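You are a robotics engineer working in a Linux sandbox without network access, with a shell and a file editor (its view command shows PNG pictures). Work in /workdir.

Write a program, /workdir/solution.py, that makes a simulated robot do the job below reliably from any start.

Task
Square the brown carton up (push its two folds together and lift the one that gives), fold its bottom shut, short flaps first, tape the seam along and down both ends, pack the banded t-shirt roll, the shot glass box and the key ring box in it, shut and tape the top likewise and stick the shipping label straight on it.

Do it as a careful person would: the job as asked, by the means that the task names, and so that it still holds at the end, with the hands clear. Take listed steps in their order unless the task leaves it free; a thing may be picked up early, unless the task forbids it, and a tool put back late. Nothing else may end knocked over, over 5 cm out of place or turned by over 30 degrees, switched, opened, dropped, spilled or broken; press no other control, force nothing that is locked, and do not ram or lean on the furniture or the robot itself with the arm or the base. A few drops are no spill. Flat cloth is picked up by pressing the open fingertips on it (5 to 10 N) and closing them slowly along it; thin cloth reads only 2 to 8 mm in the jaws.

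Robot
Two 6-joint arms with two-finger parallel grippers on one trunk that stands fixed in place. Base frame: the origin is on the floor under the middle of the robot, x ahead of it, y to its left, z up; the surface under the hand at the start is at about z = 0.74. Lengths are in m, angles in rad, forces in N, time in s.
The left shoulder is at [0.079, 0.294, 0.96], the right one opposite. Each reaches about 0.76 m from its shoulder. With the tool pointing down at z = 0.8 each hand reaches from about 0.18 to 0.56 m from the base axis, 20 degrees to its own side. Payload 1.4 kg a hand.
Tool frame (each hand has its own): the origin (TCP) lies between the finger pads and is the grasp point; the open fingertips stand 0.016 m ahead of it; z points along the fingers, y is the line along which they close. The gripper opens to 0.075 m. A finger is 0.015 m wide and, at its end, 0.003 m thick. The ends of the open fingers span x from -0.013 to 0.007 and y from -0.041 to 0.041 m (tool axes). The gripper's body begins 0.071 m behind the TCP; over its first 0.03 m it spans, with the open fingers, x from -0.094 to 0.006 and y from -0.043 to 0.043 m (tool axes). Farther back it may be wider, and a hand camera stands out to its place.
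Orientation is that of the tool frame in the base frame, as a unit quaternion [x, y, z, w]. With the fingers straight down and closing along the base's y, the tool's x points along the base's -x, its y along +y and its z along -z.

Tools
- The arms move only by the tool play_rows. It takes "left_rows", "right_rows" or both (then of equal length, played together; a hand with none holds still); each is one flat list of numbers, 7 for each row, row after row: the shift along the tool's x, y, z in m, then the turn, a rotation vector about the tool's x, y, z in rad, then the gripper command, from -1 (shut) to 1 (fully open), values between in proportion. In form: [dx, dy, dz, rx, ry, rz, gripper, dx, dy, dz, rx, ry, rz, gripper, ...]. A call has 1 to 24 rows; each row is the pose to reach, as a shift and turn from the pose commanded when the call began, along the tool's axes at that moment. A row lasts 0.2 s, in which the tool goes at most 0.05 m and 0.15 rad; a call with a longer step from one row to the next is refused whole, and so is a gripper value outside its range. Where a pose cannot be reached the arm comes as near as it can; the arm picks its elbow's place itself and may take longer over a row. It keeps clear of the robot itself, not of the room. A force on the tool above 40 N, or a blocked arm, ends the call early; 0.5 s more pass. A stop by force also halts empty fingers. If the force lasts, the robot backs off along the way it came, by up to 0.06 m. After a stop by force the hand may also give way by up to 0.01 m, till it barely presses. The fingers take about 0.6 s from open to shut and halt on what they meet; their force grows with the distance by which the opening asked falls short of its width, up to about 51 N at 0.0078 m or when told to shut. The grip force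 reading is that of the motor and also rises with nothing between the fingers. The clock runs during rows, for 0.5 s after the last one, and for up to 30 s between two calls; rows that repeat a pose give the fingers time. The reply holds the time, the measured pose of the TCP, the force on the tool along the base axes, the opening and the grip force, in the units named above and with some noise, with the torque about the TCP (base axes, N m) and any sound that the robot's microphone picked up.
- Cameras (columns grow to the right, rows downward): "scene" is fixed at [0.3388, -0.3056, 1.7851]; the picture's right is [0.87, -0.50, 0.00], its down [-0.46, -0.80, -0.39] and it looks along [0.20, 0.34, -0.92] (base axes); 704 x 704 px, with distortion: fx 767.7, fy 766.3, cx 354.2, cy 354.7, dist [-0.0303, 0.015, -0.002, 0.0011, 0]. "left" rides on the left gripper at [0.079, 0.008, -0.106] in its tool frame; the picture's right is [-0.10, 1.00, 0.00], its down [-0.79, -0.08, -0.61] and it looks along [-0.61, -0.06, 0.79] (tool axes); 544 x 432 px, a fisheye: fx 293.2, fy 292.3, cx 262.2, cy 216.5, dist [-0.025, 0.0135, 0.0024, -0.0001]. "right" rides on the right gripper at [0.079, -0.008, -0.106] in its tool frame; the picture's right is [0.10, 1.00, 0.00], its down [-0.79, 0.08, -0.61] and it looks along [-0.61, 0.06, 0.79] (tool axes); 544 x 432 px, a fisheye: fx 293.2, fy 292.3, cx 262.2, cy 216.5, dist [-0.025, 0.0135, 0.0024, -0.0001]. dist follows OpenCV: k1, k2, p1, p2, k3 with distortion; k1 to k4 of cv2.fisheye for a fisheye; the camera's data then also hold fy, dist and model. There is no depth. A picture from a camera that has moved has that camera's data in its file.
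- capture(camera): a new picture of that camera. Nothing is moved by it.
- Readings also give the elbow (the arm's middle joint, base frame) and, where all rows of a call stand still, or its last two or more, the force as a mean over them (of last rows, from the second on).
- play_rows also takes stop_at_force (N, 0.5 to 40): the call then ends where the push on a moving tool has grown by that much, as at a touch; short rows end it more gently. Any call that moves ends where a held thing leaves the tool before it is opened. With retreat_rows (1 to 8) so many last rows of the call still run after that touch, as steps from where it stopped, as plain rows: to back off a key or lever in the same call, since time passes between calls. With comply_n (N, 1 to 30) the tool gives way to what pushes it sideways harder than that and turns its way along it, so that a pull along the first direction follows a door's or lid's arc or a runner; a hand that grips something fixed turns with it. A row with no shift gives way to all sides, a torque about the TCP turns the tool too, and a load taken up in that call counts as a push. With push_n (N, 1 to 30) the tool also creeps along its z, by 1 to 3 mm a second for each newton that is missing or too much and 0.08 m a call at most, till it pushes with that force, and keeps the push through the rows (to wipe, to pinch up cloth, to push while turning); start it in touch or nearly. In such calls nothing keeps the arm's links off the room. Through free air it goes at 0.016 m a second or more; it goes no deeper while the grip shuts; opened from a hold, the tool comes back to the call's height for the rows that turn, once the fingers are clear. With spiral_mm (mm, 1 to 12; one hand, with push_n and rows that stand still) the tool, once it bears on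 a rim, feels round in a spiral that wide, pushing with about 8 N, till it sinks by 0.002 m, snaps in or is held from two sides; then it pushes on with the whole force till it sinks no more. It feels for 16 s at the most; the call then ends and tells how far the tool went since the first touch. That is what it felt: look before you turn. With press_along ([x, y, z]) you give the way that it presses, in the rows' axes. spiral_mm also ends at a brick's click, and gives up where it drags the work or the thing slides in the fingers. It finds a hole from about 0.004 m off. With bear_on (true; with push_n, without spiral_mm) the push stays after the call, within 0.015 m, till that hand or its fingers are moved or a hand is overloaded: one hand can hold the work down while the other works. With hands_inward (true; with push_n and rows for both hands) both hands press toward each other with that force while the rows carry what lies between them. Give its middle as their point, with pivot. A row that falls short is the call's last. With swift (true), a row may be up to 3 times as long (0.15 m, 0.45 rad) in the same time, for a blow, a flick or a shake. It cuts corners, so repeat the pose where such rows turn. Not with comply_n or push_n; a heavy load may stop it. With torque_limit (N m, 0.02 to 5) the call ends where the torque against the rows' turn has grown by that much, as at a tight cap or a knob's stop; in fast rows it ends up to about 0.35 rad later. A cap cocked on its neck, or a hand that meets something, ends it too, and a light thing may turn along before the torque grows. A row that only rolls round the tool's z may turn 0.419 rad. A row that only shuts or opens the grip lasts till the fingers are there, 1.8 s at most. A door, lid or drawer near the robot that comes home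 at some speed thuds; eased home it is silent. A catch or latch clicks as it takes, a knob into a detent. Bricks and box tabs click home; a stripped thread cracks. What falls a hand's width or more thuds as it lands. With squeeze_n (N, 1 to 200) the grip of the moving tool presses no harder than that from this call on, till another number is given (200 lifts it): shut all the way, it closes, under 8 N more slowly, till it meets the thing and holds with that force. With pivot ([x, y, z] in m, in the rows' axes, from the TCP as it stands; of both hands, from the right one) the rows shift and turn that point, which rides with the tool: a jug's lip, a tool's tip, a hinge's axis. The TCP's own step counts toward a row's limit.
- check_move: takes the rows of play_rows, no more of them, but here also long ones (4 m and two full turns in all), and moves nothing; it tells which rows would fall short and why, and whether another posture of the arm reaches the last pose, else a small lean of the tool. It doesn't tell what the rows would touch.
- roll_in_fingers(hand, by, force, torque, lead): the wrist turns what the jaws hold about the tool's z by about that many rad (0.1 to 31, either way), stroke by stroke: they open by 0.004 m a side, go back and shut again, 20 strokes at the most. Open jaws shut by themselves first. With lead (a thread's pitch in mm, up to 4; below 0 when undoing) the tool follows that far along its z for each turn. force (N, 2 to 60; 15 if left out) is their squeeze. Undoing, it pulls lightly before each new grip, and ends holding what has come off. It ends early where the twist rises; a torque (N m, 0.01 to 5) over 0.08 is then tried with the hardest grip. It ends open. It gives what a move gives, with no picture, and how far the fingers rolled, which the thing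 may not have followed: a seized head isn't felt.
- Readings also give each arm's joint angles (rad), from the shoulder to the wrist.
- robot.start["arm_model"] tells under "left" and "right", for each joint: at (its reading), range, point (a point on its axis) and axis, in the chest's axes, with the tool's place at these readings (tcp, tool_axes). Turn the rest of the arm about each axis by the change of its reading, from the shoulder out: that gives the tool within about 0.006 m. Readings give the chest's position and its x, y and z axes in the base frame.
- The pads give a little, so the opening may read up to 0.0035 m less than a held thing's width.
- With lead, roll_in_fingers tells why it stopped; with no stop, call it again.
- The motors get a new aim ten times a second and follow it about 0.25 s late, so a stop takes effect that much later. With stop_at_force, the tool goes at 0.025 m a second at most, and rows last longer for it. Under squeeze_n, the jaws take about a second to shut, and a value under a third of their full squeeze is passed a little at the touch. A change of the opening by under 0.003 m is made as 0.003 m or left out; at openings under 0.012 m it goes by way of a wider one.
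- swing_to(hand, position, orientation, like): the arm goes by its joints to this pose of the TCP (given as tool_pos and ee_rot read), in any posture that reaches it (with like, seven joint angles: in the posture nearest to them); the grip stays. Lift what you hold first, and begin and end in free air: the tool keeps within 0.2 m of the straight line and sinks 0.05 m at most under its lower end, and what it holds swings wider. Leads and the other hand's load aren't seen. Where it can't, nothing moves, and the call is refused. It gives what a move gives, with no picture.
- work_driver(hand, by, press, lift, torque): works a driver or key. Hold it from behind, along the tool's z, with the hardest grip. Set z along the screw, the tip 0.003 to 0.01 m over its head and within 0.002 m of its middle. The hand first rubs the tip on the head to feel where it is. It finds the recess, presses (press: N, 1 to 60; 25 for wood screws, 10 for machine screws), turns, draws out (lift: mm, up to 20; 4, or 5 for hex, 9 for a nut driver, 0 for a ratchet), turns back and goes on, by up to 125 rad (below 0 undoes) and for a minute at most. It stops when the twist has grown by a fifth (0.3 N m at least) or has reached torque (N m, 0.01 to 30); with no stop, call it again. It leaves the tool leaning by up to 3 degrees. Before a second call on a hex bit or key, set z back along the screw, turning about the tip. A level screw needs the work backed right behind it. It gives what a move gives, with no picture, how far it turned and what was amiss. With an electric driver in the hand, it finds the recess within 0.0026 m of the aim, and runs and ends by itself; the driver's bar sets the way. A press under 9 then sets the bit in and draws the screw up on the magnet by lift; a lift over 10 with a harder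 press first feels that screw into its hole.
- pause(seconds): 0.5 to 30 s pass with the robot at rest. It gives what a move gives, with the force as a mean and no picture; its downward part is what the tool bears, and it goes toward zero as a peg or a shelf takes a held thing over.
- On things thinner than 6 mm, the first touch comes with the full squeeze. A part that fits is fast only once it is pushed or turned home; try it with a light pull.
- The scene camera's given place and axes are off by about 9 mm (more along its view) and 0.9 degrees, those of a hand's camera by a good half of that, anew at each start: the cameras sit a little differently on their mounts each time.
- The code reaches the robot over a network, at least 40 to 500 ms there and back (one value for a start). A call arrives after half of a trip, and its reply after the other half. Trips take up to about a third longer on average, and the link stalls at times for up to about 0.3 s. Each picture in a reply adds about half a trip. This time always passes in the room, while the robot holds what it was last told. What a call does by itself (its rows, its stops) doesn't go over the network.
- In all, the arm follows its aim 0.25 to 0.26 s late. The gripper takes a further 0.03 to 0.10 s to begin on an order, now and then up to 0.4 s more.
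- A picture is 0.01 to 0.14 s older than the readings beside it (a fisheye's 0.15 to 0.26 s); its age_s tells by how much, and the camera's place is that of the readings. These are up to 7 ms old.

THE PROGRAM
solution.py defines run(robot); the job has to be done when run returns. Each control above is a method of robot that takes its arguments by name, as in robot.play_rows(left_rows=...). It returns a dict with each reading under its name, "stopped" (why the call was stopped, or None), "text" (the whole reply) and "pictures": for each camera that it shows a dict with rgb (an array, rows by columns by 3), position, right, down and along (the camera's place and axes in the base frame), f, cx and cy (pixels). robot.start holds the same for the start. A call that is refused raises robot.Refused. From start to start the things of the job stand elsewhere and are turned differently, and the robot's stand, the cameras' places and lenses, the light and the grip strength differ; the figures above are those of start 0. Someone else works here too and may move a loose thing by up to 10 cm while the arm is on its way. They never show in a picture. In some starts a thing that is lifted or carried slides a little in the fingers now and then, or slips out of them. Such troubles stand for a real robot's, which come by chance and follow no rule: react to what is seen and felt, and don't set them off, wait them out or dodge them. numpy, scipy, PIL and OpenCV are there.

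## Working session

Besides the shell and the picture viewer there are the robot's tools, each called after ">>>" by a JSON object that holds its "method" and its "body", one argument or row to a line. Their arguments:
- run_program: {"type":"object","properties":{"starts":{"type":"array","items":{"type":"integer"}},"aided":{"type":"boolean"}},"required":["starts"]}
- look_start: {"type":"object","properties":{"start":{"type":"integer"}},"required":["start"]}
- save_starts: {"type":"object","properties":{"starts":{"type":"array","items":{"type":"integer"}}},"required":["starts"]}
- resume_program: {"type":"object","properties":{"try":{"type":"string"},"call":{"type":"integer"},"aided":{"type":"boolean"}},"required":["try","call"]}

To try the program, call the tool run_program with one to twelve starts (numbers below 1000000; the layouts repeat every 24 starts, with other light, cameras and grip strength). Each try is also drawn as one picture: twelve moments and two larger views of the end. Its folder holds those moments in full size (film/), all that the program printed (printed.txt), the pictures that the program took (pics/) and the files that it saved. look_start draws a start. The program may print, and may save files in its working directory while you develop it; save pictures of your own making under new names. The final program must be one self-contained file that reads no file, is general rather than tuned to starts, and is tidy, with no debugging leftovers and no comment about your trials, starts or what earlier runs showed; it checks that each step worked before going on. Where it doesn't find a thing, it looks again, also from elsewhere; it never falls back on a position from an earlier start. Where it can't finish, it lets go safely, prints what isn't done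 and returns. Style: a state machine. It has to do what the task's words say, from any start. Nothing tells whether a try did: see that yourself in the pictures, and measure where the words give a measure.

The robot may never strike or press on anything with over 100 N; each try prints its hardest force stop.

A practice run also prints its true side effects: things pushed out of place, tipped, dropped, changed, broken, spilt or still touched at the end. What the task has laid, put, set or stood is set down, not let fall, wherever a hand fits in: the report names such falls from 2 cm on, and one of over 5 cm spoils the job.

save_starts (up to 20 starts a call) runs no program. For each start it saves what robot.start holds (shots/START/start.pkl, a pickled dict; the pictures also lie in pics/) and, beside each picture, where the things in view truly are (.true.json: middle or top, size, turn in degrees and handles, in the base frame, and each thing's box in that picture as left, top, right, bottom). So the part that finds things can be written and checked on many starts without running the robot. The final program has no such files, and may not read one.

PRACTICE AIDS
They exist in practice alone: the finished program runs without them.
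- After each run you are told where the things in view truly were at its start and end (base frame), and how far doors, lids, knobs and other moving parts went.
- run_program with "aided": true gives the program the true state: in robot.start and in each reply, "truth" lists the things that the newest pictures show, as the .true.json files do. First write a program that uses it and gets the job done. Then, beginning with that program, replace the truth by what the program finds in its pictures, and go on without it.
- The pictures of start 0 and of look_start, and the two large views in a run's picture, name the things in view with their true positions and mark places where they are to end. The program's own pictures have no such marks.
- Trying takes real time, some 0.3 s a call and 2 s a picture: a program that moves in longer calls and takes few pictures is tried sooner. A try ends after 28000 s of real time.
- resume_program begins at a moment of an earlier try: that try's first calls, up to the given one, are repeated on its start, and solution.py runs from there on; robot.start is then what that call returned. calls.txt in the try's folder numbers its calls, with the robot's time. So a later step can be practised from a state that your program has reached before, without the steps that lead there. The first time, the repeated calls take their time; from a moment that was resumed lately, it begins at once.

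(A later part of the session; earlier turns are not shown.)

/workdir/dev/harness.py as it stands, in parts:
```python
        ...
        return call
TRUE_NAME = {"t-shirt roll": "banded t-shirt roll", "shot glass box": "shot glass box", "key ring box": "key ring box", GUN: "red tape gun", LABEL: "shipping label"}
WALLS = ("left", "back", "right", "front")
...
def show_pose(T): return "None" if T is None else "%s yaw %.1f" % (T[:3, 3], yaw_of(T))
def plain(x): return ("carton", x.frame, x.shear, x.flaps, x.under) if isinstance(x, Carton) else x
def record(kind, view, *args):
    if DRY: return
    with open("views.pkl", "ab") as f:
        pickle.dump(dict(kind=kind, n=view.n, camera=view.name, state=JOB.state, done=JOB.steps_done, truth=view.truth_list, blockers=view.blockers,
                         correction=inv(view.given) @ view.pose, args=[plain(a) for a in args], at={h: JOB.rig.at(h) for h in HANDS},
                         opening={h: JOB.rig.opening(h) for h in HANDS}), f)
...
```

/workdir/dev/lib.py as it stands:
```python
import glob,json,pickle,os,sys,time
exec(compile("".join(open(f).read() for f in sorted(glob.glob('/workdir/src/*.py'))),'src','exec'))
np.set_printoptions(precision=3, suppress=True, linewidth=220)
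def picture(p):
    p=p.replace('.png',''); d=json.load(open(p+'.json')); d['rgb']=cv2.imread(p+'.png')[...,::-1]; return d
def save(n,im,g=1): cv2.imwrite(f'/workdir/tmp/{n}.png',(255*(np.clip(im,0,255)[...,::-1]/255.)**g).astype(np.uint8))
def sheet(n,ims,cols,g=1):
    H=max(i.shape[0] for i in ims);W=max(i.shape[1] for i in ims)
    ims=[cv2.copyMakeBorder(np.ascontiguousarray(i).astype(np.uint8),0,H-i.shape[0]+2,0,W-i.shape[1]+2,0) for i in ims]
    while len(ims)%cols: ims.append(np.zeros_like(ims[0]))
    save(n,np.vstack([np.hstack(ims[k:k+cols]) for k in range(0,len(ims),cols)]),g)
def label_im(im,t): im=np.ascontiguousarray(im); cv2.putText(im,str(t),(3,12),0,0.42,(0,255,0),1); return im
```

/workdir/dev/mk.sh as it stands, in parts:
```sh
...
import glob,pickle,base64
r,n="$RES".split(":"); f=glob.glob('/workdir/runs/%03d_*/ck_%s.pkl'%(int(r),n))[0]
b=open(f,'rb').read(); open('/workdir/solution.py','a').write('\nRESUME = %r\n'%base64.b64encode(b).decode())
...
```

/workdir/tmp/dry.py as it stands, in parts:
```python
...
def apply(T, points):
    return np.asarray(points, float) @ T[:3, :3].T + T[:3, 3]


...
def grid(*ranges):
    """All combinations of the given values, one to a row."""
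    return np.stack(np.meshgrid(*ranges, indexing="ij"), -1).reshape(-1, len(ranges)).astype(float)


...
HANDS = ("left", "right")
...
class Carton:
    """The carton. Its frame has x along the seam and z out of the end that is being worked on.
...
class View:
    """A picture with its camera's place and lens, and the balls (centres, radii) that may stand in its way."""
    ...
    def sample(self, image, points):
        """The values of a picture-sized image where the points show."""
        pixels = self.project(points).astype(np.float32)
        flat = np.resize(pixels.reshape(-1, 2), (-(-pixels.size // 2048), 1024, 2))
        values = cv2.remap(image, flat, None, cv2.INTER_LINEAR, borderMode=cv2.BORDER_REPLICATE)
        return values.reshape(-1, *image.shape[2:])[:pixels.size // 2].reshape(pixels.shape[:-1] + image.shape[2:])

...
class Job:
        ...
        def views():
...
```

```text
truly, at the start (base frame, m): banded t-shirt roll middle [0.341, 0.232, 0.76], turned -50.0 degrees; brown carton inside top [0.455, 0.008, 0.818], turned -82.0 degrees; shot glass box middle [0.315, -0.15, 0.762], turned 37.0 degrees; key ring box middle [0.55, -0.323, 0.753], turned 132.0 degrees; shipping label middle [0.696, -0.292, 0.815], turned -102.0 degrees; brown carton left bottom flap middle [0.411, 0.032, 0.748], turned to 0.0 degrees (shut 90.0, open 0.0); brown carton front bottom flap middle [0.411, 0.002, 0.742], turned to 0.0 degrees (shut 90.0, open 0.0); silicone wrap middle [0.472, -0.498, 0.772], turned -90.0 degrees; brown carton left wall middle [0.495, 0.045, 0.748], turned to 2.0 degrees (shut 90.0, open 0.0); silicone wrap middle [0.472, -0.415, 0.772], turned -90.0 degrees; white shot glass middle [0.467, -0.776, 0.78], turned -90.0 degrees;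 oven rack middle [0.532, -0.64, 0.799], turned -90.0 degrees; silicone wrap middle [0.555, -0.498, 0.772], turned -90.0 degrees; brown carton left top flap middle [0.579, 0.057, 0.748], turned to 0.0 degrees (shut 90.0, open 0.0); brown carton back bottom flap middle [0.433, -0.146, 0.751], turned to 0.0 degrees (shut 90.0, open 0.0); brown carton front top flap middle [0.587, 0.028, 0.742], turned to 0.0 degrees (shut 90.0, open 0.0)
truly, at the end (base frame, m): banded t-shirt roll middle [0.341, 0.232, 0.76], turned -50.0 degrees; brown carton inside top [0.455, 0.008, 0.818], turned -82.0 degrees; shot glass box middle [0.315, -0.15, 0.762], turned 37.0 degrees; key ring box middle [0.55, -0.323, 0.753], turned 132.0 degrees; shipping label middle [0.696, -0.292, 0.815], turned -102.0 degrees; brown carton left bottom flap middle [0.411, 0.032, 0.748], turned to 0.0 degrees (shut 90.0, open 0.0); brown carton left wall middle [0.495, 0.045, 0.748], turned to 2.0 degrees (shut 90.0, open 0.0); brown carton back bottom flap middle [0.433, -0.146, 0.751], turned to 0.0 degrees (shut 90.0, open 0.0); brown carton right bottom flap middle [0.442, -0.176, 0.744], turned to -0.0 degrees (shut 90.0, open 0.0); brown carton front bottom flap middle [0.411, 0.002, 0.742], turned to 0.0 degrees (shut 90.0, open 0.0); brown carton left top flap middle [0.579, 0.057, 0.748], turned to 0.0 degrees (shut 90.0, open 0.0); brown carton back wall middle [0.521, -0.133, 0.751], turned to 178.0 degrees (shut 90.0, open 0.0); brown carton front top flap middle [0.587, 0.028, 0.742], turned to 0.0 degrees (shut 90.0, open 0.0); silicone wrap middle [0.472, -0.415, 0.772], turned -90.0 degrees; silicone wrap middle [0.555, -0.415, 0.772], turned -90.0 degrees; brown carton back top flap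 middle [0.609, -0.12, 0.751], turned to 0.0 degrees (shut 90.0, open 0.0)
truly, parts that move: brown carton left bottom flap turns from 90 (shut) to 0 (open) degrees: 0 at the start, 0 to 0 on the way, 0 at the end; brown carton front bottom flap turns from 90 (shut) to 0 (open) degrees: 0 at the start, 0 to 0 on the way, 0 at the end; brown carton left wall turns from 90 (shut) to 0 (open) degrees: 2 at the start, 2 to 2 on the way, 2 at the end; brown carton left top flap turns from 90 (shut) to 0 (open) degrees: 0 at the start, 0 to 0 on the way, 0 at the end; brown carton back bottom flap turns from 90 (shut) to 0 (open) degrees: 0 at the start, 0 to 0 on the way, 0 at the end; brown carton front top flap turns from 90 (shut) to 0 (open) degrees: 0 at the start, 0 to 0 on the way, 0 at the end; brown carton right bottom flap turns from 90 (shut) to 0 (open) degrees: -0 at the start, -0 to -0 on the way, -0 at the end; brown carton back wall turns from 90 (shut) to 0 (open) degrees: 178 at the start, 178 to 178 on the way, 178 at the end

start 4: the program ran to its end; ended at 27 s after 12 calls; force stops 0; side effects: none; picture: runs/068_start4/film.png
truly, at the start (base frame, m): brown carton middle [0.483, 0.122, 0.742], turned -61.0 degrees; banded t-shirt roll middle [0.435, 0.366, 0.76], turned 175.0 degrees; brown carton inside top [0.444, 0.1, 0.818], turned -61.0 degrees; shot glass box middle [0.583, -0.215, 0.762], turned -84.0 degrees; key ring box middle [0.385, -0.162, 0.753], turned 72.0 degrees; shipping label middle [0.712, -0.179, 0.815], turned -84.0 degrees; brown carton left bottom flap middle [0.394, 0.106, 0.748], turned to 0.0 degrees (shut 90.0, open 0.0); brown carton front bottom flap middle [0.406, 0.078, 0.742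], turned to 0.0 degrees (shut 90.0, open 0.0); brown carton left wall middle [0.468, 0.148, 0.748], turned to 2.0 degrees (shut 90.0, open 0.0); silicone wrap middle [0.472, -0.398, 0.772], turned -90.0 degrees; silicone wrap middle [0.472, -0.315, 0.772], turned -90.0 degrees; brown carton left top flap middle [0.542, 0.19, 0.748], turned to 0.0 degrees (shut 90.0, open 0.0); brown carton back bottom flap middle [0.479, -0.053, 0.751], turned to 0.0 degrees (shut 90.0, open 0.0); silicone wrap middle [0.555, -0.398, 0.772], turned -90.0 degrees; white shot glass middle [0.467, -0.676, 0.78], turned -90.0 degrees; brown carton front top flap middle [0.561, 0.165, 0.742], turned to 0.0 degrees (shut 90.0, open 0.0)
truly, at the end (base frame, m): brown carton middle [0.483, 0.122, 0.742], turned -61.0 degrees; banded t-shirt roll middle [0.435, 0.366, 0.76], turned 175.0 degrees; brown carton inside top [0.444, 0.1, 0.818], turned -61.0 degrees; shot glass box middle [0.583, -0.215, 0.762], turned -84.0 degrees; key ring box middle [0.385, -0.162, 0.753], turned 72.0 degrees; shipping label middle [0.712, -0.179, 0.815], turned -84.0 degrees; brown carton left wall middle [0.468, 0.148, 0.748], turned to 2.0 degrees (shut 90.0, open 0.0); brown carton left bottom flap middle [0.394, 0.106, 0.748], turned to 0.0 degrees (shut 90.0, open 0.0); brown carton front bottom flap middle [0.406, 0.078, 0.742], turned to 0.0 degrees (shut 90.0, open 0.0); silicone wrap middle [0.472, -0.315, 0.772], turned -90.0 degrees; brown carton left top flap middle [0.542, 0.19, 0.748], turned to 0.0 degrees (shut 90.0, open 0.0); brown carton front top flap middle [0.561, 0.165, 0.742], turned to 0.0 degrees (shut 90.0, open 0.0); brown carton back wall middle [0.557, -0.009, 0.751], turned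 to 178.0 degrees (shut 90.0, open 0.0); brown carton back bottom flap middle [0.479, -0.053, 0.751], turned to 0.0 degrees (shut 90.0, open 0.0); brown carton back top flap middle [0.634, 0.035, 0.751], turned to 0.0 degrees (shut 90.0, open 0.0); silicone wrap middle [0.472, -0.398, 0.772], turned -90.0 degrees
truly, parts that move: brown carton left bottom flap turns from 90 (shut) to 0 (open) degrees: 0 at the start, 0 to 0 on the way, 0 at the end; brown carton front bottom flap turns from 90 (shut) to 0 (open) degrees: 0 at the start, 0 to 0 on the way, 0 at the end; brown carton left wall turns from 90 (shut) to 0 (open) degrees: 2 at the start, 2 to 2 on the way, 2 at the end; brown carton left top flap turns from 90 (shut) to 0 (open) degrees: 0 at the start, 0 to 0 on the way, 0 at the end; brown carton back bottom flap turns from 90 (shut) to 0 (open) degrees: 0 at the start, 0 to 0 on the way, 0 at the end; brown carton front top flap turns from 90 (shut) to 0 (open) degrees: 0 at the start, 0 to 0 on the way, 0 at the end; brown carton back wall turns from 90 (shut) to 0 (open) degrees: 178 at the start, 178 to 178 on the way, 178 at the end; brown carton right bottom flap turns from 90 (shut) to 0 (open) degrees: -0 at the start, -0 to -0 on the way, -0 at the end

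start 5: the program ran to its end; ended at 26 s after 12 calls; force stops 0; side effects: none; picture: runs/068_start5/film.png
truly, at the start (base frame, m): banded t-shirt roll middle [0.305, 0.055, 0.76], turned -91.0 degrees; brown carton inside top [0.43, 0.189, 0.818], turned -86.0 degrees; shot glass box middle [0.469, -0.14, 0.762], turned -164.0 degrees; key ring box middle [0.297, -0.179, 0.753], turned -123.0 degrees; shipping label middle [0.622, -0.125, 0.815], turned -90.0 degrees; silicone wrap middle [0.422, -0.348, 0.772], turned -90.0 degrees; brown carton left bottom flap middle [0.387, 0.216, 0.748], turned to 0.0 degrees (shut 90.0, open 0.0); silicone wrap middle [0.422, -0.265, 0.772], turned -90.0 degrees; brown carton front bottom flap middle [0.385, 0.185, 0.742], turned to 0.0 degrees (shut 90.0, open 0.0); white shot glass middle [0.417, -0.626, 0.78], turned -90.0 degrees; oven rack middle [0.482, -0.49, 0.799], turned -90.0 degrees; silicone wrap middle [0.505, -0.348, 0.772], turned -90.0 degrees; brown carton left wall middle [0.472, 0.222, 0.748], turned to 2.0 degrees (shut 90.0, open 0.0); silicone wrap middle [0.505, -0.265, 0.772], turned -90.0 degrees; brown carton back bottom flap middle [0.397, 0.036, 0.751], turned to 0.0 degrees (shut 90.0, open 0.0); brown carton left top flap middle [0.556, 0.229, 0.748], turned to 0.0 degrees (shut 90.0, open 0.0)
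truly, at the end (base frame, m): banded t-shirt roll middle [0.305, 0.055, 0.76], turned -91.0 degrees; brown carton inside top [0.43, 0.189, 0.818], turned -86.0 degrees; shot glass box middle [0.469, -0.14, 0.762], turned -164.0 degrees; key ring box middle [0.297, -0.179, 0.753], turned -123.0 degrees; shipping label middle [0.622, -0.125, 0.815], turned -90.0 degrees; silicone wrap middle [0.422, -0.265, 0.772], turned -90.0 degrees; brown carton back wall middle [0.486, 0.043, 0.751], turned to 178.0 degrees (shut 90.0, open 0.0); brown carton back bottom flap middle [0.397, 0.036, 0.751], turned to 0.0 degrees (shut 90.0, open 0.0); brown carton front bottom flap middle [0.385, 0.185, 0.742], turned to 0.0 degrees (shut 90.0, open 0.0); brown carton left wall middle [0.472, 0.222, 0.748], turned to 2.0 degrees (shut 90.0, open 0.0); brown carton right wall middle [0.488, 0.012, 0.744], turned to 2.0 degrees (shut 90.0, open 0.0); brown carton left bottom flap middle [0.387, 0.216, 0.748], turned to 0.0 degrees (shut 90.0, open 0.0); brown carton right bottom flap middle [0.403, 0.006, 0.744], turned to -0.0 degrees (shut 90.0, open 0.0); silicone wrap middle [0.505, -0.265, 0.772], turned -90.0 degrees; brown carton back top flap middle [0.574, 0.049, 0.751], turned to 0.0 degrees (shut 90.0, open 0.0); brown carton front top flap middle [0.563, 0.199, 0.742], turned to 0.0 degrees (shut 90.0, open 0.0)
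truly, parts that move: brown carton left bottom flap turns from 90 (shut) to 0 (open) degrees: 0 at the start, 0 to 0 on the way, 0 at the end; brown carton front bottom flap turns from 90 (shut) to 0 (open) degrees: 0 at the start, 0 to 0 on the way, 0 at the end; brown carton left wall turns from 90 (shut) to 0 (open) degrees: 2 at the start, 2 to 2 on the way, 2 at the end; brown carton back bottom flap turns from 90 (shut) to 0 (open) degrees: 0 at the start, 0 to 0 on the way, 0 at the end; brown carton left top flap turns from 90 (shut) to 0 (open) degrees: 0 at the start, 0 to 0 on the way, 0 at the end; brown carton front top flap turns from 90 (shut) to 0 (open) degrees: 0 at the start, 0 to 0 on the way, 0 at the end; brown carton right bottom flap turns from 90 (shut) to 0 (open) degrees: -0 at the start, -0 to -0 on the way, -0 at the end; brown carton back wall turns from 90 (shut) to 0 (open) degrees: 178 at the start, 178 to 178 on the way, 178 at the end

start 6: the program ran to its end; ended at 26 s after 13 calls; force stops 0; side effects: none; picture: runs/068_start6/film.png
truly, at the start (base frame, m): brown carton middle [0.447, 0.187, 0.742], turned -12.0 degrees; banded t-shirt roll middle [0.422, 0.402, 0.76], turned -89.0 degrees; brown carton inside top [0.438, 0.143, 0.818], turned -12.0 degrees; shot glass box middle [0.529, -0.164, 0.762], turned 93.0 degrees; key ring box middle [0.233, -0.015, 0.753], turned -16.0 degrees; shipping label middle [0.644, -0.137, 0.815], turned -82.0 degrees; brown carton left wall middle [0.418, 0.193, 0.748], turned to 2.0 degrees (shut 90.0, open 0.0); brown carton left top flap middle [0.436, 0.276, 0.748], turned to 0.0 degrees (shut 90.0, open 0.0); brown carton left bottom flap middle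 [0.4, 0.111, 0.748], turned to 0.0 degrees (shut 90.0, open 0.0); silicone wrap middle [0.422, -0.348, 0.772], turned -90.0 degrees; brown carton front top flap middle [0.466, 0.274, 0.742], turned to 0.0 degrees (shut 90.0, open 0.0); brown carton front bottom flap middle [0.428, 0.1, 0.742], turned to 0.0 degrees (shut 90.0, open 0.0); silicone wrap middle [0.422, -0.265, 0.772], turned -90.0 degrees; oven rack middle [0.482, -0.49, 0.799], turned -90.0 degrees; white shot glass middle [0.417, -0.626, 0.78], turned -90.0 degrees; silicone wrap middle [0.505, -0.348, 0.772], turned -90.0 degrees
truly, at the end (base frame, m): brown carton middle [0.447, 0.187, 0.742], turned -12.0 degrees; banded t-shirt roll middle [0.422, 0.402, 0.76], turned -89.0 degrees; brown carton inside top [0.438, 0.143, 0.818], turned -12.0 degrees; shot glass box middle [0.529, -0.164, 0.762], turned 93.0 degrees; key ring box middle [0.233, -0.015, 0.753], turned -16.0 degrees; shipping label middle [0.644, -0.137, 0.815], turned -82.0 degrees; brown carton left bottom flap middle [0.4, 0.111, 0.748], turned to 0.0 degrees (shut 90.0, open 0.0); silicone wrap middle [0.422, -0.265, 0.772], turned -90.0 degrees; brown carton front bottom flap middle [0.428, 0.1, 0.742], turned to 0.0 degrees (shut 90.0, open 0.0); brown carton left wall middle [0.418, 0.193, 0.748], turned to 2.0 degrees (shut 90.0, open 0.0); silicone wrap middle [0.505, -0.265, 0.772], turned -90.0 degrees; brown carton back bottom flap middle [0.575, 0.068, 0.751], turned to 0.0 degrees (shut 90.0, open 0.0); silicone wrap middle [0.422, -0.348, 0.772], turned -90.0 degrees; brown carton back wall middle [0.594, 0.155, 0.751], turned to 178.0 degrees (shut 90.0, open 0.0); brown carton left top flap middle [0.436, 0.276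, 0.748], turned to 0.0 degrees (shut 90.0, open 0.0); brown carton right bottom flap middle [0.605, 0.066, 0.744], turned to -0.0 degrees (shut 90.0, open 0.0)
truly, parts that move: brown carton left wall turns from 90 (shut) to 0 (open) degrees: 2 at the start, 2 to 2 on the way, 2 at the end; brown carton left top flap turns from 90 (shut) to 0 (open) degrees: 0 at the start, 0 to 0 on the way, 0 at the end; brown carton left bottom flap turns from 90 (shut) to 0 (open) degrees: 0 at the start, 0 to 0 on the way, 0 at the end; brown carton front top flap turns from 90 (shut) to 0 (open) degrees: 0 at the start, 0 to 0 on the way, 0 at the end; brown carton front bottom flap turns from 90 (shut) to 0 (open) degrees: 0 at the start, 0 to 0 on the way, 0 at the end; brown carton back wall turns from 90 (shut) to 0 (open) degrees: 178 at the start, 178 to 178 on the way, 178 at the end; brown carton back top flap turns from 90 (shut) to 0 (open) degrees: 0 at the start, 0 to 0 on the way, 0 at the end; brown carton back bottom flap turns from 90 (shut) to 0 (open) degrees: 0 at the start, 0 to 0 on the way, 0 at the end

start 7: the program ran to its end; ended at 25 s after 12 calls; force stops 0; side effects: none; picture: runs/068_start7/film.png
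truly, at the start (base frame, m): banded t-shirt roll middle [0.28, 0.068, 0.76], turned 82.0 degrees; brown carton inside top [0.467, 0.06, 0.818], turned -90.0 degrees; shot glass box middle [0.346, -0.31, 0.762], turned -91.0 degrees; key ring box middle [0.303, -0.128, 0.753], turned -100.0 degrees; shipping label middle [0.492, -0.28, 0.815], turned -103.0 degrees; brown carton left bottom flap middle [0.426, 0.09, 0.748], turned to 0.0 degrees (shut 90.0, open 0.0); brown carton front bottom flap middle [0.422, 0.06, 0.742], turned to 0.0 degrees (shut 90.0, open 0.0); brown carton back bottom flap middle [0.422, -0.09, 0.751], turned to 0.0 degrees (shut 90.0, open 0.0); brown carton left wall middle [0.511, 0.09, 0.748], turned to 2.0 degrees (shut 90.0, open 0.0); label feeder middle [0.517, -0.286, 0.777], turned -103.0 degrees; brown carton back wall middle [0.511, -0.09, 0.751], turned to 178.0 degrees (shut 90.0, open 0.0); silicone wrap middle [0.422, -0.415, 0.772], turned -90.0 degrees; red tape gun middle [0.557, 0.26, 0.769], turned 4.0 degrees; brown carton left top flap middle [0.596, 0.089, 0.748], turned to 0.0 degrees (shut 90.0, open 0.0); folded printed t-shirt middle [0.338, 0.466, 0.792], turned -90.0 degrees; brown carton front top flap middle [0.6, 0.059, 0.742], turned to 0.0 degrees (shut 90.0, open 0.0)
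truly, at the end (base frame, m): banded t-shirt roll middle [0.28, 0.068, 0.76], turned 82.0 degrees; brown carton inside top [0.467, 0.06, 0.818], turned -90.0 degrees; shot glass box middle [0.346, -0.31, 0.762], turned -91.0 degrees; key ring box middle [0.303, -0.128, 0.753], turned -100.0 degrees; shipping label middle [0.492, -0.28, 0.815], turned -103.0 degrees; brown carton left bottom flap middle [0.426, 0.09, 0.748], turned to 0.0 degrees (shut 90.0, open 0.0); brown carton left wall middle [0.511, 0.09, 0.748], turned to 2.0 degrees (shut 90.0, open 0.0); brown carton front bottom flap middle [0.422, 0.06, 0.742], turned to 0.0 degrees (shut 90.0, open 0.0); brown carton right bottom flap middle [0.426, -0.12, 0.744], turned to -0.0 degrees (shut 90.0, open 0.0); brown carton back bottom flap middle [0.422, -0.09, 0.751], turned to 0.0 degrees (shut 90.0, open 0.0); brown carton left top flap middle [0.596, 0.089, 0.748], turned to 0.0 degrees (shut 90.0, open 0.0); brown carton front top flap middle [0.6, 0.059, 0.742], turned to 0.0 degrees (shut 90.0, open 0.0); brown carton right wall middle [0.511, -0.121, 0.744], turned to 2.0 degrees (shut 90.0, open 0.0); brown carton back wall middle [0.511, -0.09, 0.751], turned to 178.0 degrees (shut 90.0, open 0.0); label feeder middle [0.517, -0.286, 0.777], turned -103.0 degrees; red tape gun middle [0.557, 0.26, 0.769], turned 4.0 degrees
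truly, parts that move: brown carton left bottom flap turns from 90 (shut) to 0 (open) degrees: 0 at the start, 0 to 0 on the way, 0 at the end; brown carton front bottom flap turns from 90 (shut) to 0 (open) degrees: 0 at the start, 0 to 0 on the way, 0 at the end; brown carton back bottom flap turns from 90 (shut) to 0 (open) degrees: 0 at the start, 0 to 0 on the way, 0 at the end; brown carton left wall turns from 90 (shut) to 0 (open) degrees: 2 at the start, 2 to 2 on the way, 2 at the end; brown carton back wall turns from 90 (shut) to 0 (open) degrees: 178 at the start, 178 to 178 on the way, 178 at the end; brown carton left top flap turns from 90 (shut) to 0 (open) degrees: 0 at the start, 0 to 0 on the way, 0 at the end; brown carton front top flap turns from 90 (shut) to 0 (open) degrees: 0 at the start, 0 to 0 on the way, 0 at the end; brown carton back top flap turns from 90 (shut) to 0 (open) degrees: 0 at the start, 0 to 0 on the way, 0 at the end

start 8: the program ran to its end; ended at 24 s after 12 calls; force stops 0; side effects: none; picture: runs/068_start8/film.png
truly, at the start (base frame, m): banded t-shirt roll middle [0.333, 0.333, 0.76], turned 118.0 degrees; brown carton inside top [0.398, 0.109, 0.818], turned -97.0 degrees; shot glass box middle [0.49, -0.223, 0.762], turned 16.0 degrees; key ring box middle [0.326, -0.229, 0.753], turned -64.0 degrees; shipping label middle [0.598, -0.227, 0.815], turned -83.0 degrees; brown carton left bottom flap middle [0.362, 0.144, 0.748], turned to 0.0 degrees (shut 90.0, open 0.0); brown carton front bottom flap middle [0.354, 0.115, 0.742], turned to 0.0 degrees (shut 90.0, open 0.0); brown carton left wall middle [0.446, 0.134, 0.748], turned to 2.0 degrees (shut 90.0, open 0.0);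 silicone wrap middle [0.422, -0.398, 0.772], turned -90.0 degrees; brown carton back bottom flap middle [0.336, -0.034, 0.751], turned to 0.0 degrees (shut 90.0, open 0.0); silicone wrap middle [0.422, -0.315, 0.772], turned -90.0 degrees; brown carton right bottom flap middle [0.336, -0.065, 0.744], turned to -0.0 degrees (shut 90.0, open 0.0); brown carton back wall middle [0.424, -0.045, 0.751], turned to 178.0 degrees (shut 90.0, open 0.0); brown carton left top flap middle [0.53, 0.123, 0.748], turned to 0.0 degrees (shut 90.0, open 0.0); silicone wrap middle [0.505, -0.398, 0.772], turned -90.0 degrees; brown carton front top flap middle [0.531, 0.093, 0.742], turned to 0.0 degrees (shut 90.0, open 0.0)
truly, at the end (base frame, m): banded t-shirt roll middle [0.333, 0.333, 0.76], turned 118.0 degrees; brown carton inside top [0.398, 0.109, 0.818], turned -97.0 degrees; shot glass box middle [0.49, -0.223, 0.762], turned 16.0 degrees; key ring box middle [0.326, -0.229, 0.753], turned -64.0 degrees; shipping label middle [0.598, -0.227, 0.815], turned -83.0 degrees; silicone wrap middle [0.422, -0.315, 0.772], turned -90.0 degrees; brown carton left wall middle [0.446, 0.134, 0.748], turned to 2.0 degrees (shut 90.0, open 0.0); silicone wrap middle [0.505, -0.315, 0.772], turned -90.0 degrees; brown carton left bottom flap middle [0.362, 0.144, 0.748], turned to 0.0 degrees (shut 90.0, open 0.0); brown carton left top flap middle [0.53, 0.123, 0.748], turned to 0.0 degrees (shut 90.0, open 0.0); brown carton front bottom flap middle [0.354, 0.115, 0.742], turned to 0.0 degrees (shut 90.0, open 0.0); brown carton front top flap middle [0.531, 0.093, 0.742], turned to 0.0 degrees (shut 90.0, open 0.0); silicone wrap middle [0.422, -0.398, 0.772], turned -90.0 degrees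; brown carton right wall middle [0.421, -0.075, 0.744], turned to 2.0 degrees (shut 90.0, open 0.0); brown carton right top flap middle [0.505, -0.085, 0.744], turned to -0.0 degrees (shut 90.0, open 0.0); silicone wrap middle [0.505, -0.398, 0.772], turned -90.0 degrees
truly, parts that move: brown carton left bottom flap turns from 90 (shut) to 0 (open) degrees: 0 at the start, 0 to 0 on the way, 0 at the end; brown carton front bottom flap turns from 90 (shut) to 0 (open) degrees: 0 at the start, 0 to 0 on the way, 0 at the end; brown carton left wall turns from 90 (shut) to 0 (open) degrees: 2 at the start, 2 to 2 on the way, 2 at the end; brown carton back bottom flap turns from 90 (shut) to 0 (open) degrees: 0 at the start, 0 to 0 on the way, 0 at the end; brown carton right bottom flap turns from 90 (shut) to 0 (open) degrees: -0 at the start, -0 to -0 on the way, -0 at the end; brown carton back wall turns from 90 (shut) to 0 (open) degrees: 178 at the start, 178 to 178 on the way, 178 at the end; brown carton left top flap turns from 90 (shut) to 0 (open) degrees: 0 at the start, 0 to 0 on the way, 0 at the end; brown carton front top flap turns from 90 (shut) to 0 (open) degrees: 0 at the start, 0 to 0 on the way, 0 at the end

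start 9: the program ran to its end; ended at 23 s after 12 calls; force stops 0; side effects: none; picture: runs/068_start9/film.png
truly, at the start (base frame, m): brown carton middle [0.42, 0.081, 0.742], turned -54.0 degrees; banded t-shirt roll middle [0.289, 0.291, 0.76], turned -150.0 degrees; brown carton inside top [0.384, 0.055, 0.818], turned -54.0 degrees; shot glass box middle [0.253, -0.227, 0.762], turned 134.0 degrees; key ring box middle [0.277, -0.098, 0.753], turned 159.0 degrees; shipping label middle [0.65, -0.209, 0.815], turned -116.0 degrees; brown carton back bottom flap middle [0.436, -0.092, 0.751], turned to 0.0 degrees (shut 90.0, open 0.0); brown carton left bottom flap middle [0.333, 0.056, 0.748], turned to 0.0 degrees (shut 90.0, open 0.0); brown carton left wall middle [0.402, 0.106, 0.748], turned to 2.0 degrees (shut 90.0, open 0.0); brown carton front bottom flap middle [0.348, 0.029, 0.742], turned to 0.0 degrees (shut 90.0, open 0.0); brown carton left top flap middle [0.471, 0.156, 0.748], turned to 0.0 degrees (shut 90.0, open 0.0); brown carton back wall middle [0.508, -0.04, 0.751], turned to 178.0 degrees (shut 90.0, open 0.0); silicone wrap middle [0.422, -0.365, 0.772], turned -90.0 degrees; brown carton front top flap middle [0.492, 0.134, 0.742], turned to 0.0 degrees (shut 90.0, open 0.0); silicone wrap middle [0.505, -0.365, 0.772], turned -90.0 degrees; brown carton back top flap middle [0.58, 0.012, 0.751], turned to 0.0 degrees (shut 90.0, open 0.0)
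truly, at the end (base frame, m): brown carton middle [0.42, 0.081, 0.742], turned -54.0 degrees; banded t-shirt roll middle [0.289, 0.291, 0.76], turned -150.0 degrees; brown carton inside top [0.384, 0.055, 0.818], turned -54.0 degrees; shot glass box middle [0.253, -0.227, 0.762], turned 134.0 degrees; key ring box middle [0.277, -0.098, 0.753], turned 159.0 degrees; shipping label middle [0.65, -0.209, 0.815], turned -116.0 degrees; brown carton left top flap middle [0.471, 0.156, 0.748], turned to 0.0 degrees (shut 90.0, open 0.0); brown carton left wall middle [0.402, 0.106, 0.748], turned to 2.0 degrees (shut 90.0, open 0.0); brown carton front top flap middle [0.492, 0.134, 0.742], turned to 0.0 degrees (shut 90.0, open 0.0); silicone wrap middle [0.422, -0.365, 0.772], turned -90.0 degrees; brown carton left bottom flap middle [0.333, 0.056, 0.748], turned to 0.0 degrees (shut 90.0, open 0.0); brown carton right bottom flap middle [0.457, -0.114, 0.744], turned to -0.0 degrees (shut 90.0, open 0.0); silicone wrap middle [0.505, -0.365, 0.772], turned -90.0 degrees; brown carton back bottom flap middle [0.436, -0.092, 0.751], turned to 0.0 degrees (shut 90.0, open 0.0); brown carton front bottom flap middle [0.348, 0.029, 0.742], turned to 0.0 degrees (shut 90.0, open 0.0); brown carton back top flap middle [0.58, 0.012, 0.751], turned to 0.0 degrees (shut 90.0, open 0.0)
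truly, parts that move: brown carton back bottom flap turns from 90 (shut) to 0 (open) degrees: 0 at the start, 0 to 0 on the way, 0 at the end; brown carton left bottom flap turns from 90 (shut) to 0 (open) degrees: 0 at the start, 0 to 0 on the way, 0 at the end; brown carton left wall turns from 90 (shut) to 0 (open) degrees: 2 at the start, 2 to 2 on the way, 2 at the end; brown carton front bottom flap turns from 90 (shut) to 0 (open) degrees: 0 at the start, 0 to 0 on the way, 0 at the end; brown carton left top flap turns from 90 (shut) to 0 (open) degrees: 0 at the start, 0 to 0 on the way, 0 at the end; brown carton back wall turns from 90 (shut) to 0 (open) degrees: 178 at the start, 178 to 178 on the way, 178 at the end; brown carton front top flap turns from 90 (shut) to 0 (open) degrees: 0 at the start, 0 to 0 on the way, 0 at the end; brown carton back top flap turns from 90 (shut) to 0 (open) degrees: 0 at the start, 0 to 0 on the way, 0 at the end

start 10: the program ran to its end; ended at 25 s after 12 calls; force stops 0; side effects: none; picture: runs/068_start10/film.png
truly, at the start (base frame, m): banded t-shirt roll middle [0.409, 0.26, 0.76], turned 131.0 degrees; brown carton inside top [0.39, 0.058, 0.818], turned -99.0 degrees; shot glass box middle [0.322, -0.252, 0.762], turned 1.0 degrees; key ring box middle [0.458, -0.309, 0.753], turned 31.0 degrees; shipping label middle [0.699, -0.296, 0.815], turned -103.0 degrees; brown carton left bottom flap middle [0.355, 0.094, 0.748], turned to 0.0 degrees (shut 90.0, open 0.0); brown carton front bottom flap middle [0.346, 0.065, 0.742], turned to 0.0 degrees (shut 90.0, open 0.0); brown carton back bottom flap middle [0.321, -0.083, 0.751], turned to 0.0 degrees (shut 90.0, open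 0.0); brown carton left wall middle [0.439, 0.08, 0.748], turned to 2.0 degrees (shut 90.0, open 0.0); brown carton back wall middle [0.409, -0.097, 0.751], turned to 178.0 degrees (shut 90.0, open 0.0); brown carton back top flap middle [0.497, -0.112, 0.751], turned to 0.0 degrees (shut 90.0, open 0.0); brown carton left top flap middle [0.522, 0.066, 0.748], turned to 0.0 degrees (shut 90.0, open 0.0); brown carton front top flap middle [0.521, 0.036, 0.742], turned to 0.0 degrees (shut 90.0, open 0.0); silicone wrap middle [0.472, -0.415, 0.772], turned -90.0 degrees; silicone wrap middle [0.555, -0.415, 0.772], turned -90.0 degrees; silicone wrap middle [0.472, -0.498, 0.772], turned -90.0 degrees
truly, at the end (base frame, m): banded t-shirt roll middle [0.409, 0.26, 0.76], turned 131.0 degrees; brown carton inside top [0.39, 0.058, 0.818], turned -99.0 degrees; shot glass box middle [0.322, -0.252, 0.762], turned 1.0 degrees; key ring box middle [0.458, -0.309, 0.753], turned 31.0 degrees; shipping label middle [0.699, -0.296, 0.815], turned -103.0 degrees; brown carton left wall middle [0.439, 0.08, 0.748], turned to 2.0 degrees (shut 90.0, open 0.0); brown carton left top flap middle [0.522, 0.066, 0.748], turned to 0.0 degrees (shut 90.0, open 0.0); brown carton right wall middle [0.404, -0.127, 0.744], turned to 2.0 degrees (shut 90.0, open 0.0); brown carton right top flap middle [0.488, -0.141, 0.744], turned to -0.0 degrees (shut 90.0, open 0.0); brown carton left bottom flap middle [0.355, 0.094, 0.748], turned to 0.0 degrees (shut 90.0, open 0.0); brown carton back wall middle [0.409, -0.097, 0.751], turned to 178.0 degrees (shut 90.0, open 0.0); brown carton front top flap middle [0.521, 0.036, 0.742], turned to 0.0 degrees (shut 90.0, open 0.0); brown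 carton back top flap middle [0.497, -0.112, 0.751], turned to 0.0 degrees (shut 90.0, open 0.0); brown carton front bottom flap middle [0.346, 0.065, 0.742], turned to 0.0 degrees (shut 90.0, open 0.0); brown carton right bottom flap middle [0.32, -0.113, 0.744], turned to -0.0 degrees (shut 90.0, open 0.0); brown carton back bottom flap middle [0.321, -0.083, 0.751], turned to 0.0 degrees (shut 90.0, open 0.0)
truly, parts that move: brown carton left bottom flap turns from 90 (shut) to 0 (open) degrees: 0 at the start, 0 to 0 on the way, 0 at the end; brown carton front bottom flap turns from 90 (shut) to 0 (open) degrees: 0 at the start, 0 to 0 on the way, 0 at the end; brown carton back bottom flap turns from 90 (shut) to 0 (open) degrees: 0 at the start, 0 to 0 on the way, 0 at the end; brown carton left wall turns from 90 (shut) to 0 (open) degrees: 2 at the start, 2 to 2 on the way, 2 at the end; brown carton back wall turns from 90 (shut) to 0 (open) degrees: 178 at the start, 178 to 178 on the way, 178 at the end; brown carton back top flap turns from 90 (shut) to 0 (open) degrees: 0 at the start, 0 to 0 on the way, 0 at the end; brown carton left top flap turns from 90 (shut) to 0 (open) degrees: 0 at the start, 0 to 0 on the way, 0 at the end; brown carton front top flap turns from 90 (shut) to 0 (open) degrees: 0 at the start, 0 to 0 on the way, 0 at the end

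start 11: the program ran to its end; ended at 27 s after 13 calls; force stops 0; side effects: none; picture: runs/068_start11/film.png
truly, at the start (base frame, m): banded t-shirt roll middle [0.329, 0.255, 0.76], turned 63.0 degrees; brown carton inside top [0.454, 0.099, 0.818], turned -98.0 degrees; shot glass box middle [0.493, -0.213, 0.762], turned -81.0 degrees; key ring box middle [0.303, -0.214, 0.753], turned -166.0 degrees; shipping label middle [0.624, -0.251, 0.815], turned -53.0 degrees; brown carton left bottom flap middle [0.418, 0.134, 0.748], turned to 0.0 degrees (shut 90.0, open 0.0); brown carton front bottom flap middle [0.41, 0.105, 0.742], turned to 0.0 degrees (shut 90.0, open 0.0); brown carton left wall middle [0.502, 0.122, 0.748], turned to 2.0 degrees (shut 90.0, open 0.0); silicone wrap middle [0.422, -0.448, 0.772], turned -90.0 degrees; silicone wrap middle [0.422, -0.365, 0.772], turned -90.0 degrees; brown carton back bottom flap middle [0.39, -0.044, 0.751], turned to 0.0 degrees (shut 90.0, open 0.0); brown carton left top flap middle [0.586, 0.111, 0.748], turned to 0.0 degrees (shut 90.0, open 0.0); silicone wrap middle [0.505, -0.448, 0.772], turned -90.0 degrees; brown carton right bottom flap middle [0.39, -0.074, 0.744], turned to -0.0 degrees (shut 90.0, open 0.0); brown carton front top flap middle [0.586, 0.081, 0.742], turned to 0.0 degrees (shut 90.0, open 0.0); silicone wrap middle [0.505, -0.365, 0.772], turned -90.0 degrees
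truly, at the end (base frame, m): banded t-shirt roll middle [0.329, 0.255, 0.76], turned 63.0 degrees; brown carton inside top [0.454, 0.099, 0.818], turned -98.0 degrees; shot glass box middle [0.493, -0.213, 0.762], turned -81.0 degrees; key ring box middle [0.303, -0.214, 0.753], turned -166.0 degrees; shipping label middle [0.624, -0.251, 0.815], turned -53.0 degrees; brown carton left bottom flap middle [0.418, 0.134, 0.748], turned to 0.0 degrees (shut 90.0, open 0.0); silicone wrap middle [0.422, -0.365, 0.772], turned -90.0 degrees; brown carton front bottom flap middle [0.41, 0.105, 0.742], turned to 0.0 degrees (shut 90.0, open 0.0); brown carton left wall middle [0.502, 0.122, 0.748], turned to 2.0 degrees (shut 90.0, open 0.0); silicone wrap middle [0.505, -0.365, 0.772], turned -90.0 degrees; brown carton right bottom flap middle [0.39, -0.074, 0.744], turned to -0.0 degrees (shut 90.0, open 0.0); brown carton right wall middle [0.474, -0.086, 0.744], turned to 2.0 degrees (shut 90.0, open 0.0); brown carton back bottom flap middle [0.39, -0.044, 0.751], turned to 0.0 degrees (shut 90.0, open 0.0); brown carton back wall middle [0.478, -0.056, 0.751], turned to 178.0 degrees (shut 90.0, open 0.0); brown carton left top flap middle [0.586, 0.111, 0.748], turned to 0.0 degrees (shut 90.0, open 0.0); brown carton front top flap middle [0.586, 0.081, 0.742], turned to 0.0 degrees (shut 90.0, open 0.0)
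truly, parts that move: brown carton left bottom flap turns from 90 (shut) to 0 (open) degrees: 0 at the start, 0 to 0 on the way, 0 at the end; brown carton front bottom flap turns from 90 (shut) to 0 (open) degrees: 0 at the start, 0 to 0 on the way, 0 at the end; brown carton left wall turns from 90 (shut) to 0 (open) degrees: 2 at the start, 2 to 2 on the way, 2 at the end; brown carton back bottom flap turns from 90 (shut) to 0 (open) degrees: 0 at the start, 0 to 0 on the way, 0 at the end; brown carton left top flap turns from 90 (shut) to 0 (open) degrees: 0 at the start, 0 to 0 on the way, 0 at the end; brown carton right bottom flap turns from 90 (shut) to 0 (open) degrees: -0 at the start, -0 to -0 on the way, -0 at the end; brown carton front top flap turns from 90 (shut) to 0 (open) degrees: 0 at the start, 0 to 0 on the way, 0 at the end; brown carton back wall turns from 90 (shut) to 0 (open) degrees: 178 at the start, 178 to 178 on the way, 178 at the end
```

```bash
cd /workdir; cat >> dev/lib.py <<'E'
def records(d):
    out=[]
    with open(d+'/views.pkl','rb') as f:
        while True:
            try: out.append(pickle.load(f))
            except EOFError: break
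    for r in out:
        r['dir']=d; r['args']=[Carton(*a[1:]) if isinstance(a,tuple) and a and isinstance(a[0],str) and a[0]=='carton' else a for a in r['args']]
        r['T']={t['name'].replace('brown carton ',''):t for t in r['truth']}
    return out
def view_of(r,correction=None):
    return View(picture('%s/pics/%03d_%s'%(r['dir'],r['n'],r['camera'])),r['correction'] if correction is None else correction,r['blockers'])
def rundirs(*ns): return [d for n in ns for d in sorted(glob.glob('/workdir/runs/%03d_*'%n),key=lambda d:int(d.split('start')[-1].split('_')[0]))]
_h=open('/workdir/dev/harness.py').read(); exec(_h[_h.index('TRUE_NAME ='):_h.index('def plain')])
E
cat > tmp/v3.py <<'E'
exec(open('/workdir/dev/lib.py').read())
ims=[]
for d in rundirs(68):
    R=[r for r in records(d) if r['kind']=='view']
    for r in R[1:]:
        v=view_of(r)
        for h in HANDS:
            g=np.arange(-0.06,0.06,0.001); P=apply(r['at'][h],grid(g[::-1]-0.01,[0],g-0.015)[:,[2,1,0]]).reshape(120,120,3)
            im=np.ascontiguousarray(v.sample(v.rgb,P)); cv2.circle(im,(75,33),1,(255,0,0),-1); ims.append(label_im(im,d.split('start')[1]+h[0]))
sheet('a',ims,12,0.8)
sheet('b',[cv2.resize(view_of([r for r in records(d) if r['kind']=='view'][0]).rgb,None,fx=.55,fy=.55,interpolation=cv2.INTER_AREA) for d in rundirs(68)],4,0.8)
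E
python3 tmp/v3.py; ls runs/068_start0/pics
```

```text
000_left.json
000_left.png
000_right.json
000_right.png
000_scene.json
000_scene.png
003_scene.json
003_scene.png
007_scene.json
007_scene.png
010_scene.json
010_scene.png
013_scene.json
013_scene.pngTraceback (most recent call last):
  File "/workdir/tmp/v3.py", line 6, in <module>
    v=view_of(r)
  File "<string>", line 24, in view_of
  File "<string>", line 5, in picture
FileNotFoundError: [Errno 2] No such file or directory: '/workdir/runs/068_start0/pics/006_scene.json'
```

View /workdir/tmp/a.png

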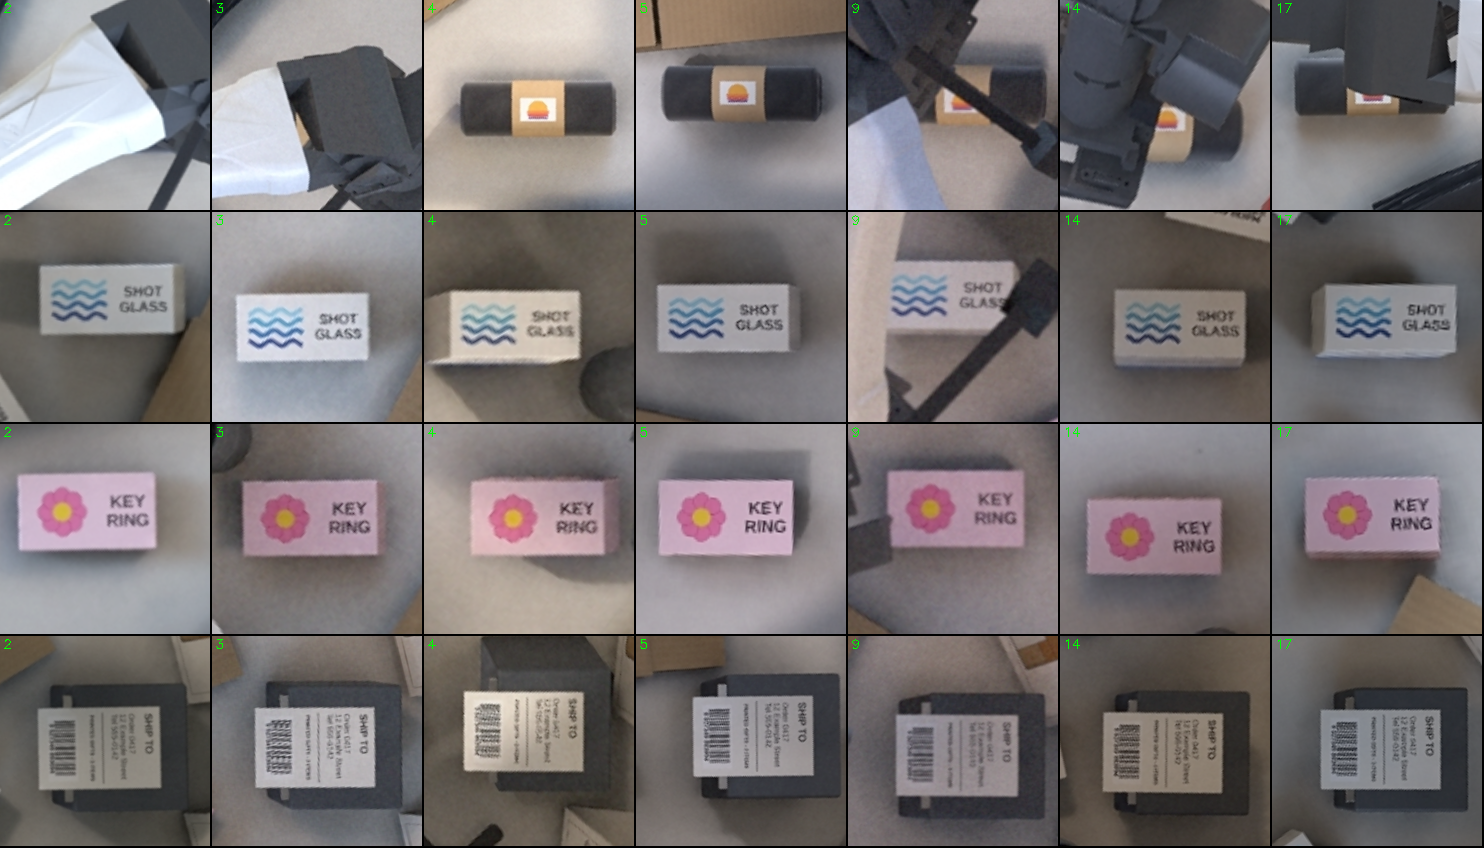

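View /workdir/tmp/b.png

```text
The path /workdir/tmp/b.png does not exist. Please provide a valid path.
```

```bash
cd /workdir; cat runs/068_start0/calls.txt | tr '\n' ';'; ls runs/068_start2/pics/*png; cat runs/068_start0/log.txt; python3 - <<'E'
s=open('/workdir/dev/lib.py').read()
s=s.replace('''    for r in out:
        r['dir']=d;''','''    files=sorted([f for f in glob.glob(d+'/pics/*.png') if not os.path.basename(f).startswith('000')],key=lambda f:int(os.path.basename(f).split('_')[0]))
    ns=[r['n'] for r in out if r['kind']=='view']; file=dict(zip(ns[::-1],files[::-1]))
    for r in out:
        r['file']=file.get(r['n']); r['dir']=d;''').replace("picture('%s/pics/%03d_%s'%(r['dir'],r['n'],r['camera']))","picture(r['file'])")
open('/workdir/dev/lib.py','w').write(s)
E
python3 tmp/v3.py
```

```text
1 2.6 s play_rows;2 4.9 s play_rows;3 5.1 s capture;4 9.3 s play_rows;5 14.4 s play_rows;6 14.5 s capture;7 16.7 s play_rows;8 18.8 s play_rows;9 18.9 s capture;10 20.7 s play_rows;11 22.3 s play_rows;12 22.5 s capture;runs/068_start2/pics/000_left.png
runs/068_start2/pics/000_right.png
runs/068_start2/pics/000_scene.png
runs/068_start2/pics/004_scene.png
runs/068_start2/pics/008_scene.png
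runs/068_start2/pics/011_scene.png
runs/068_start2/pics/016_scene.png
== calibrate #0 t=0
== END survey #12 t=22
```

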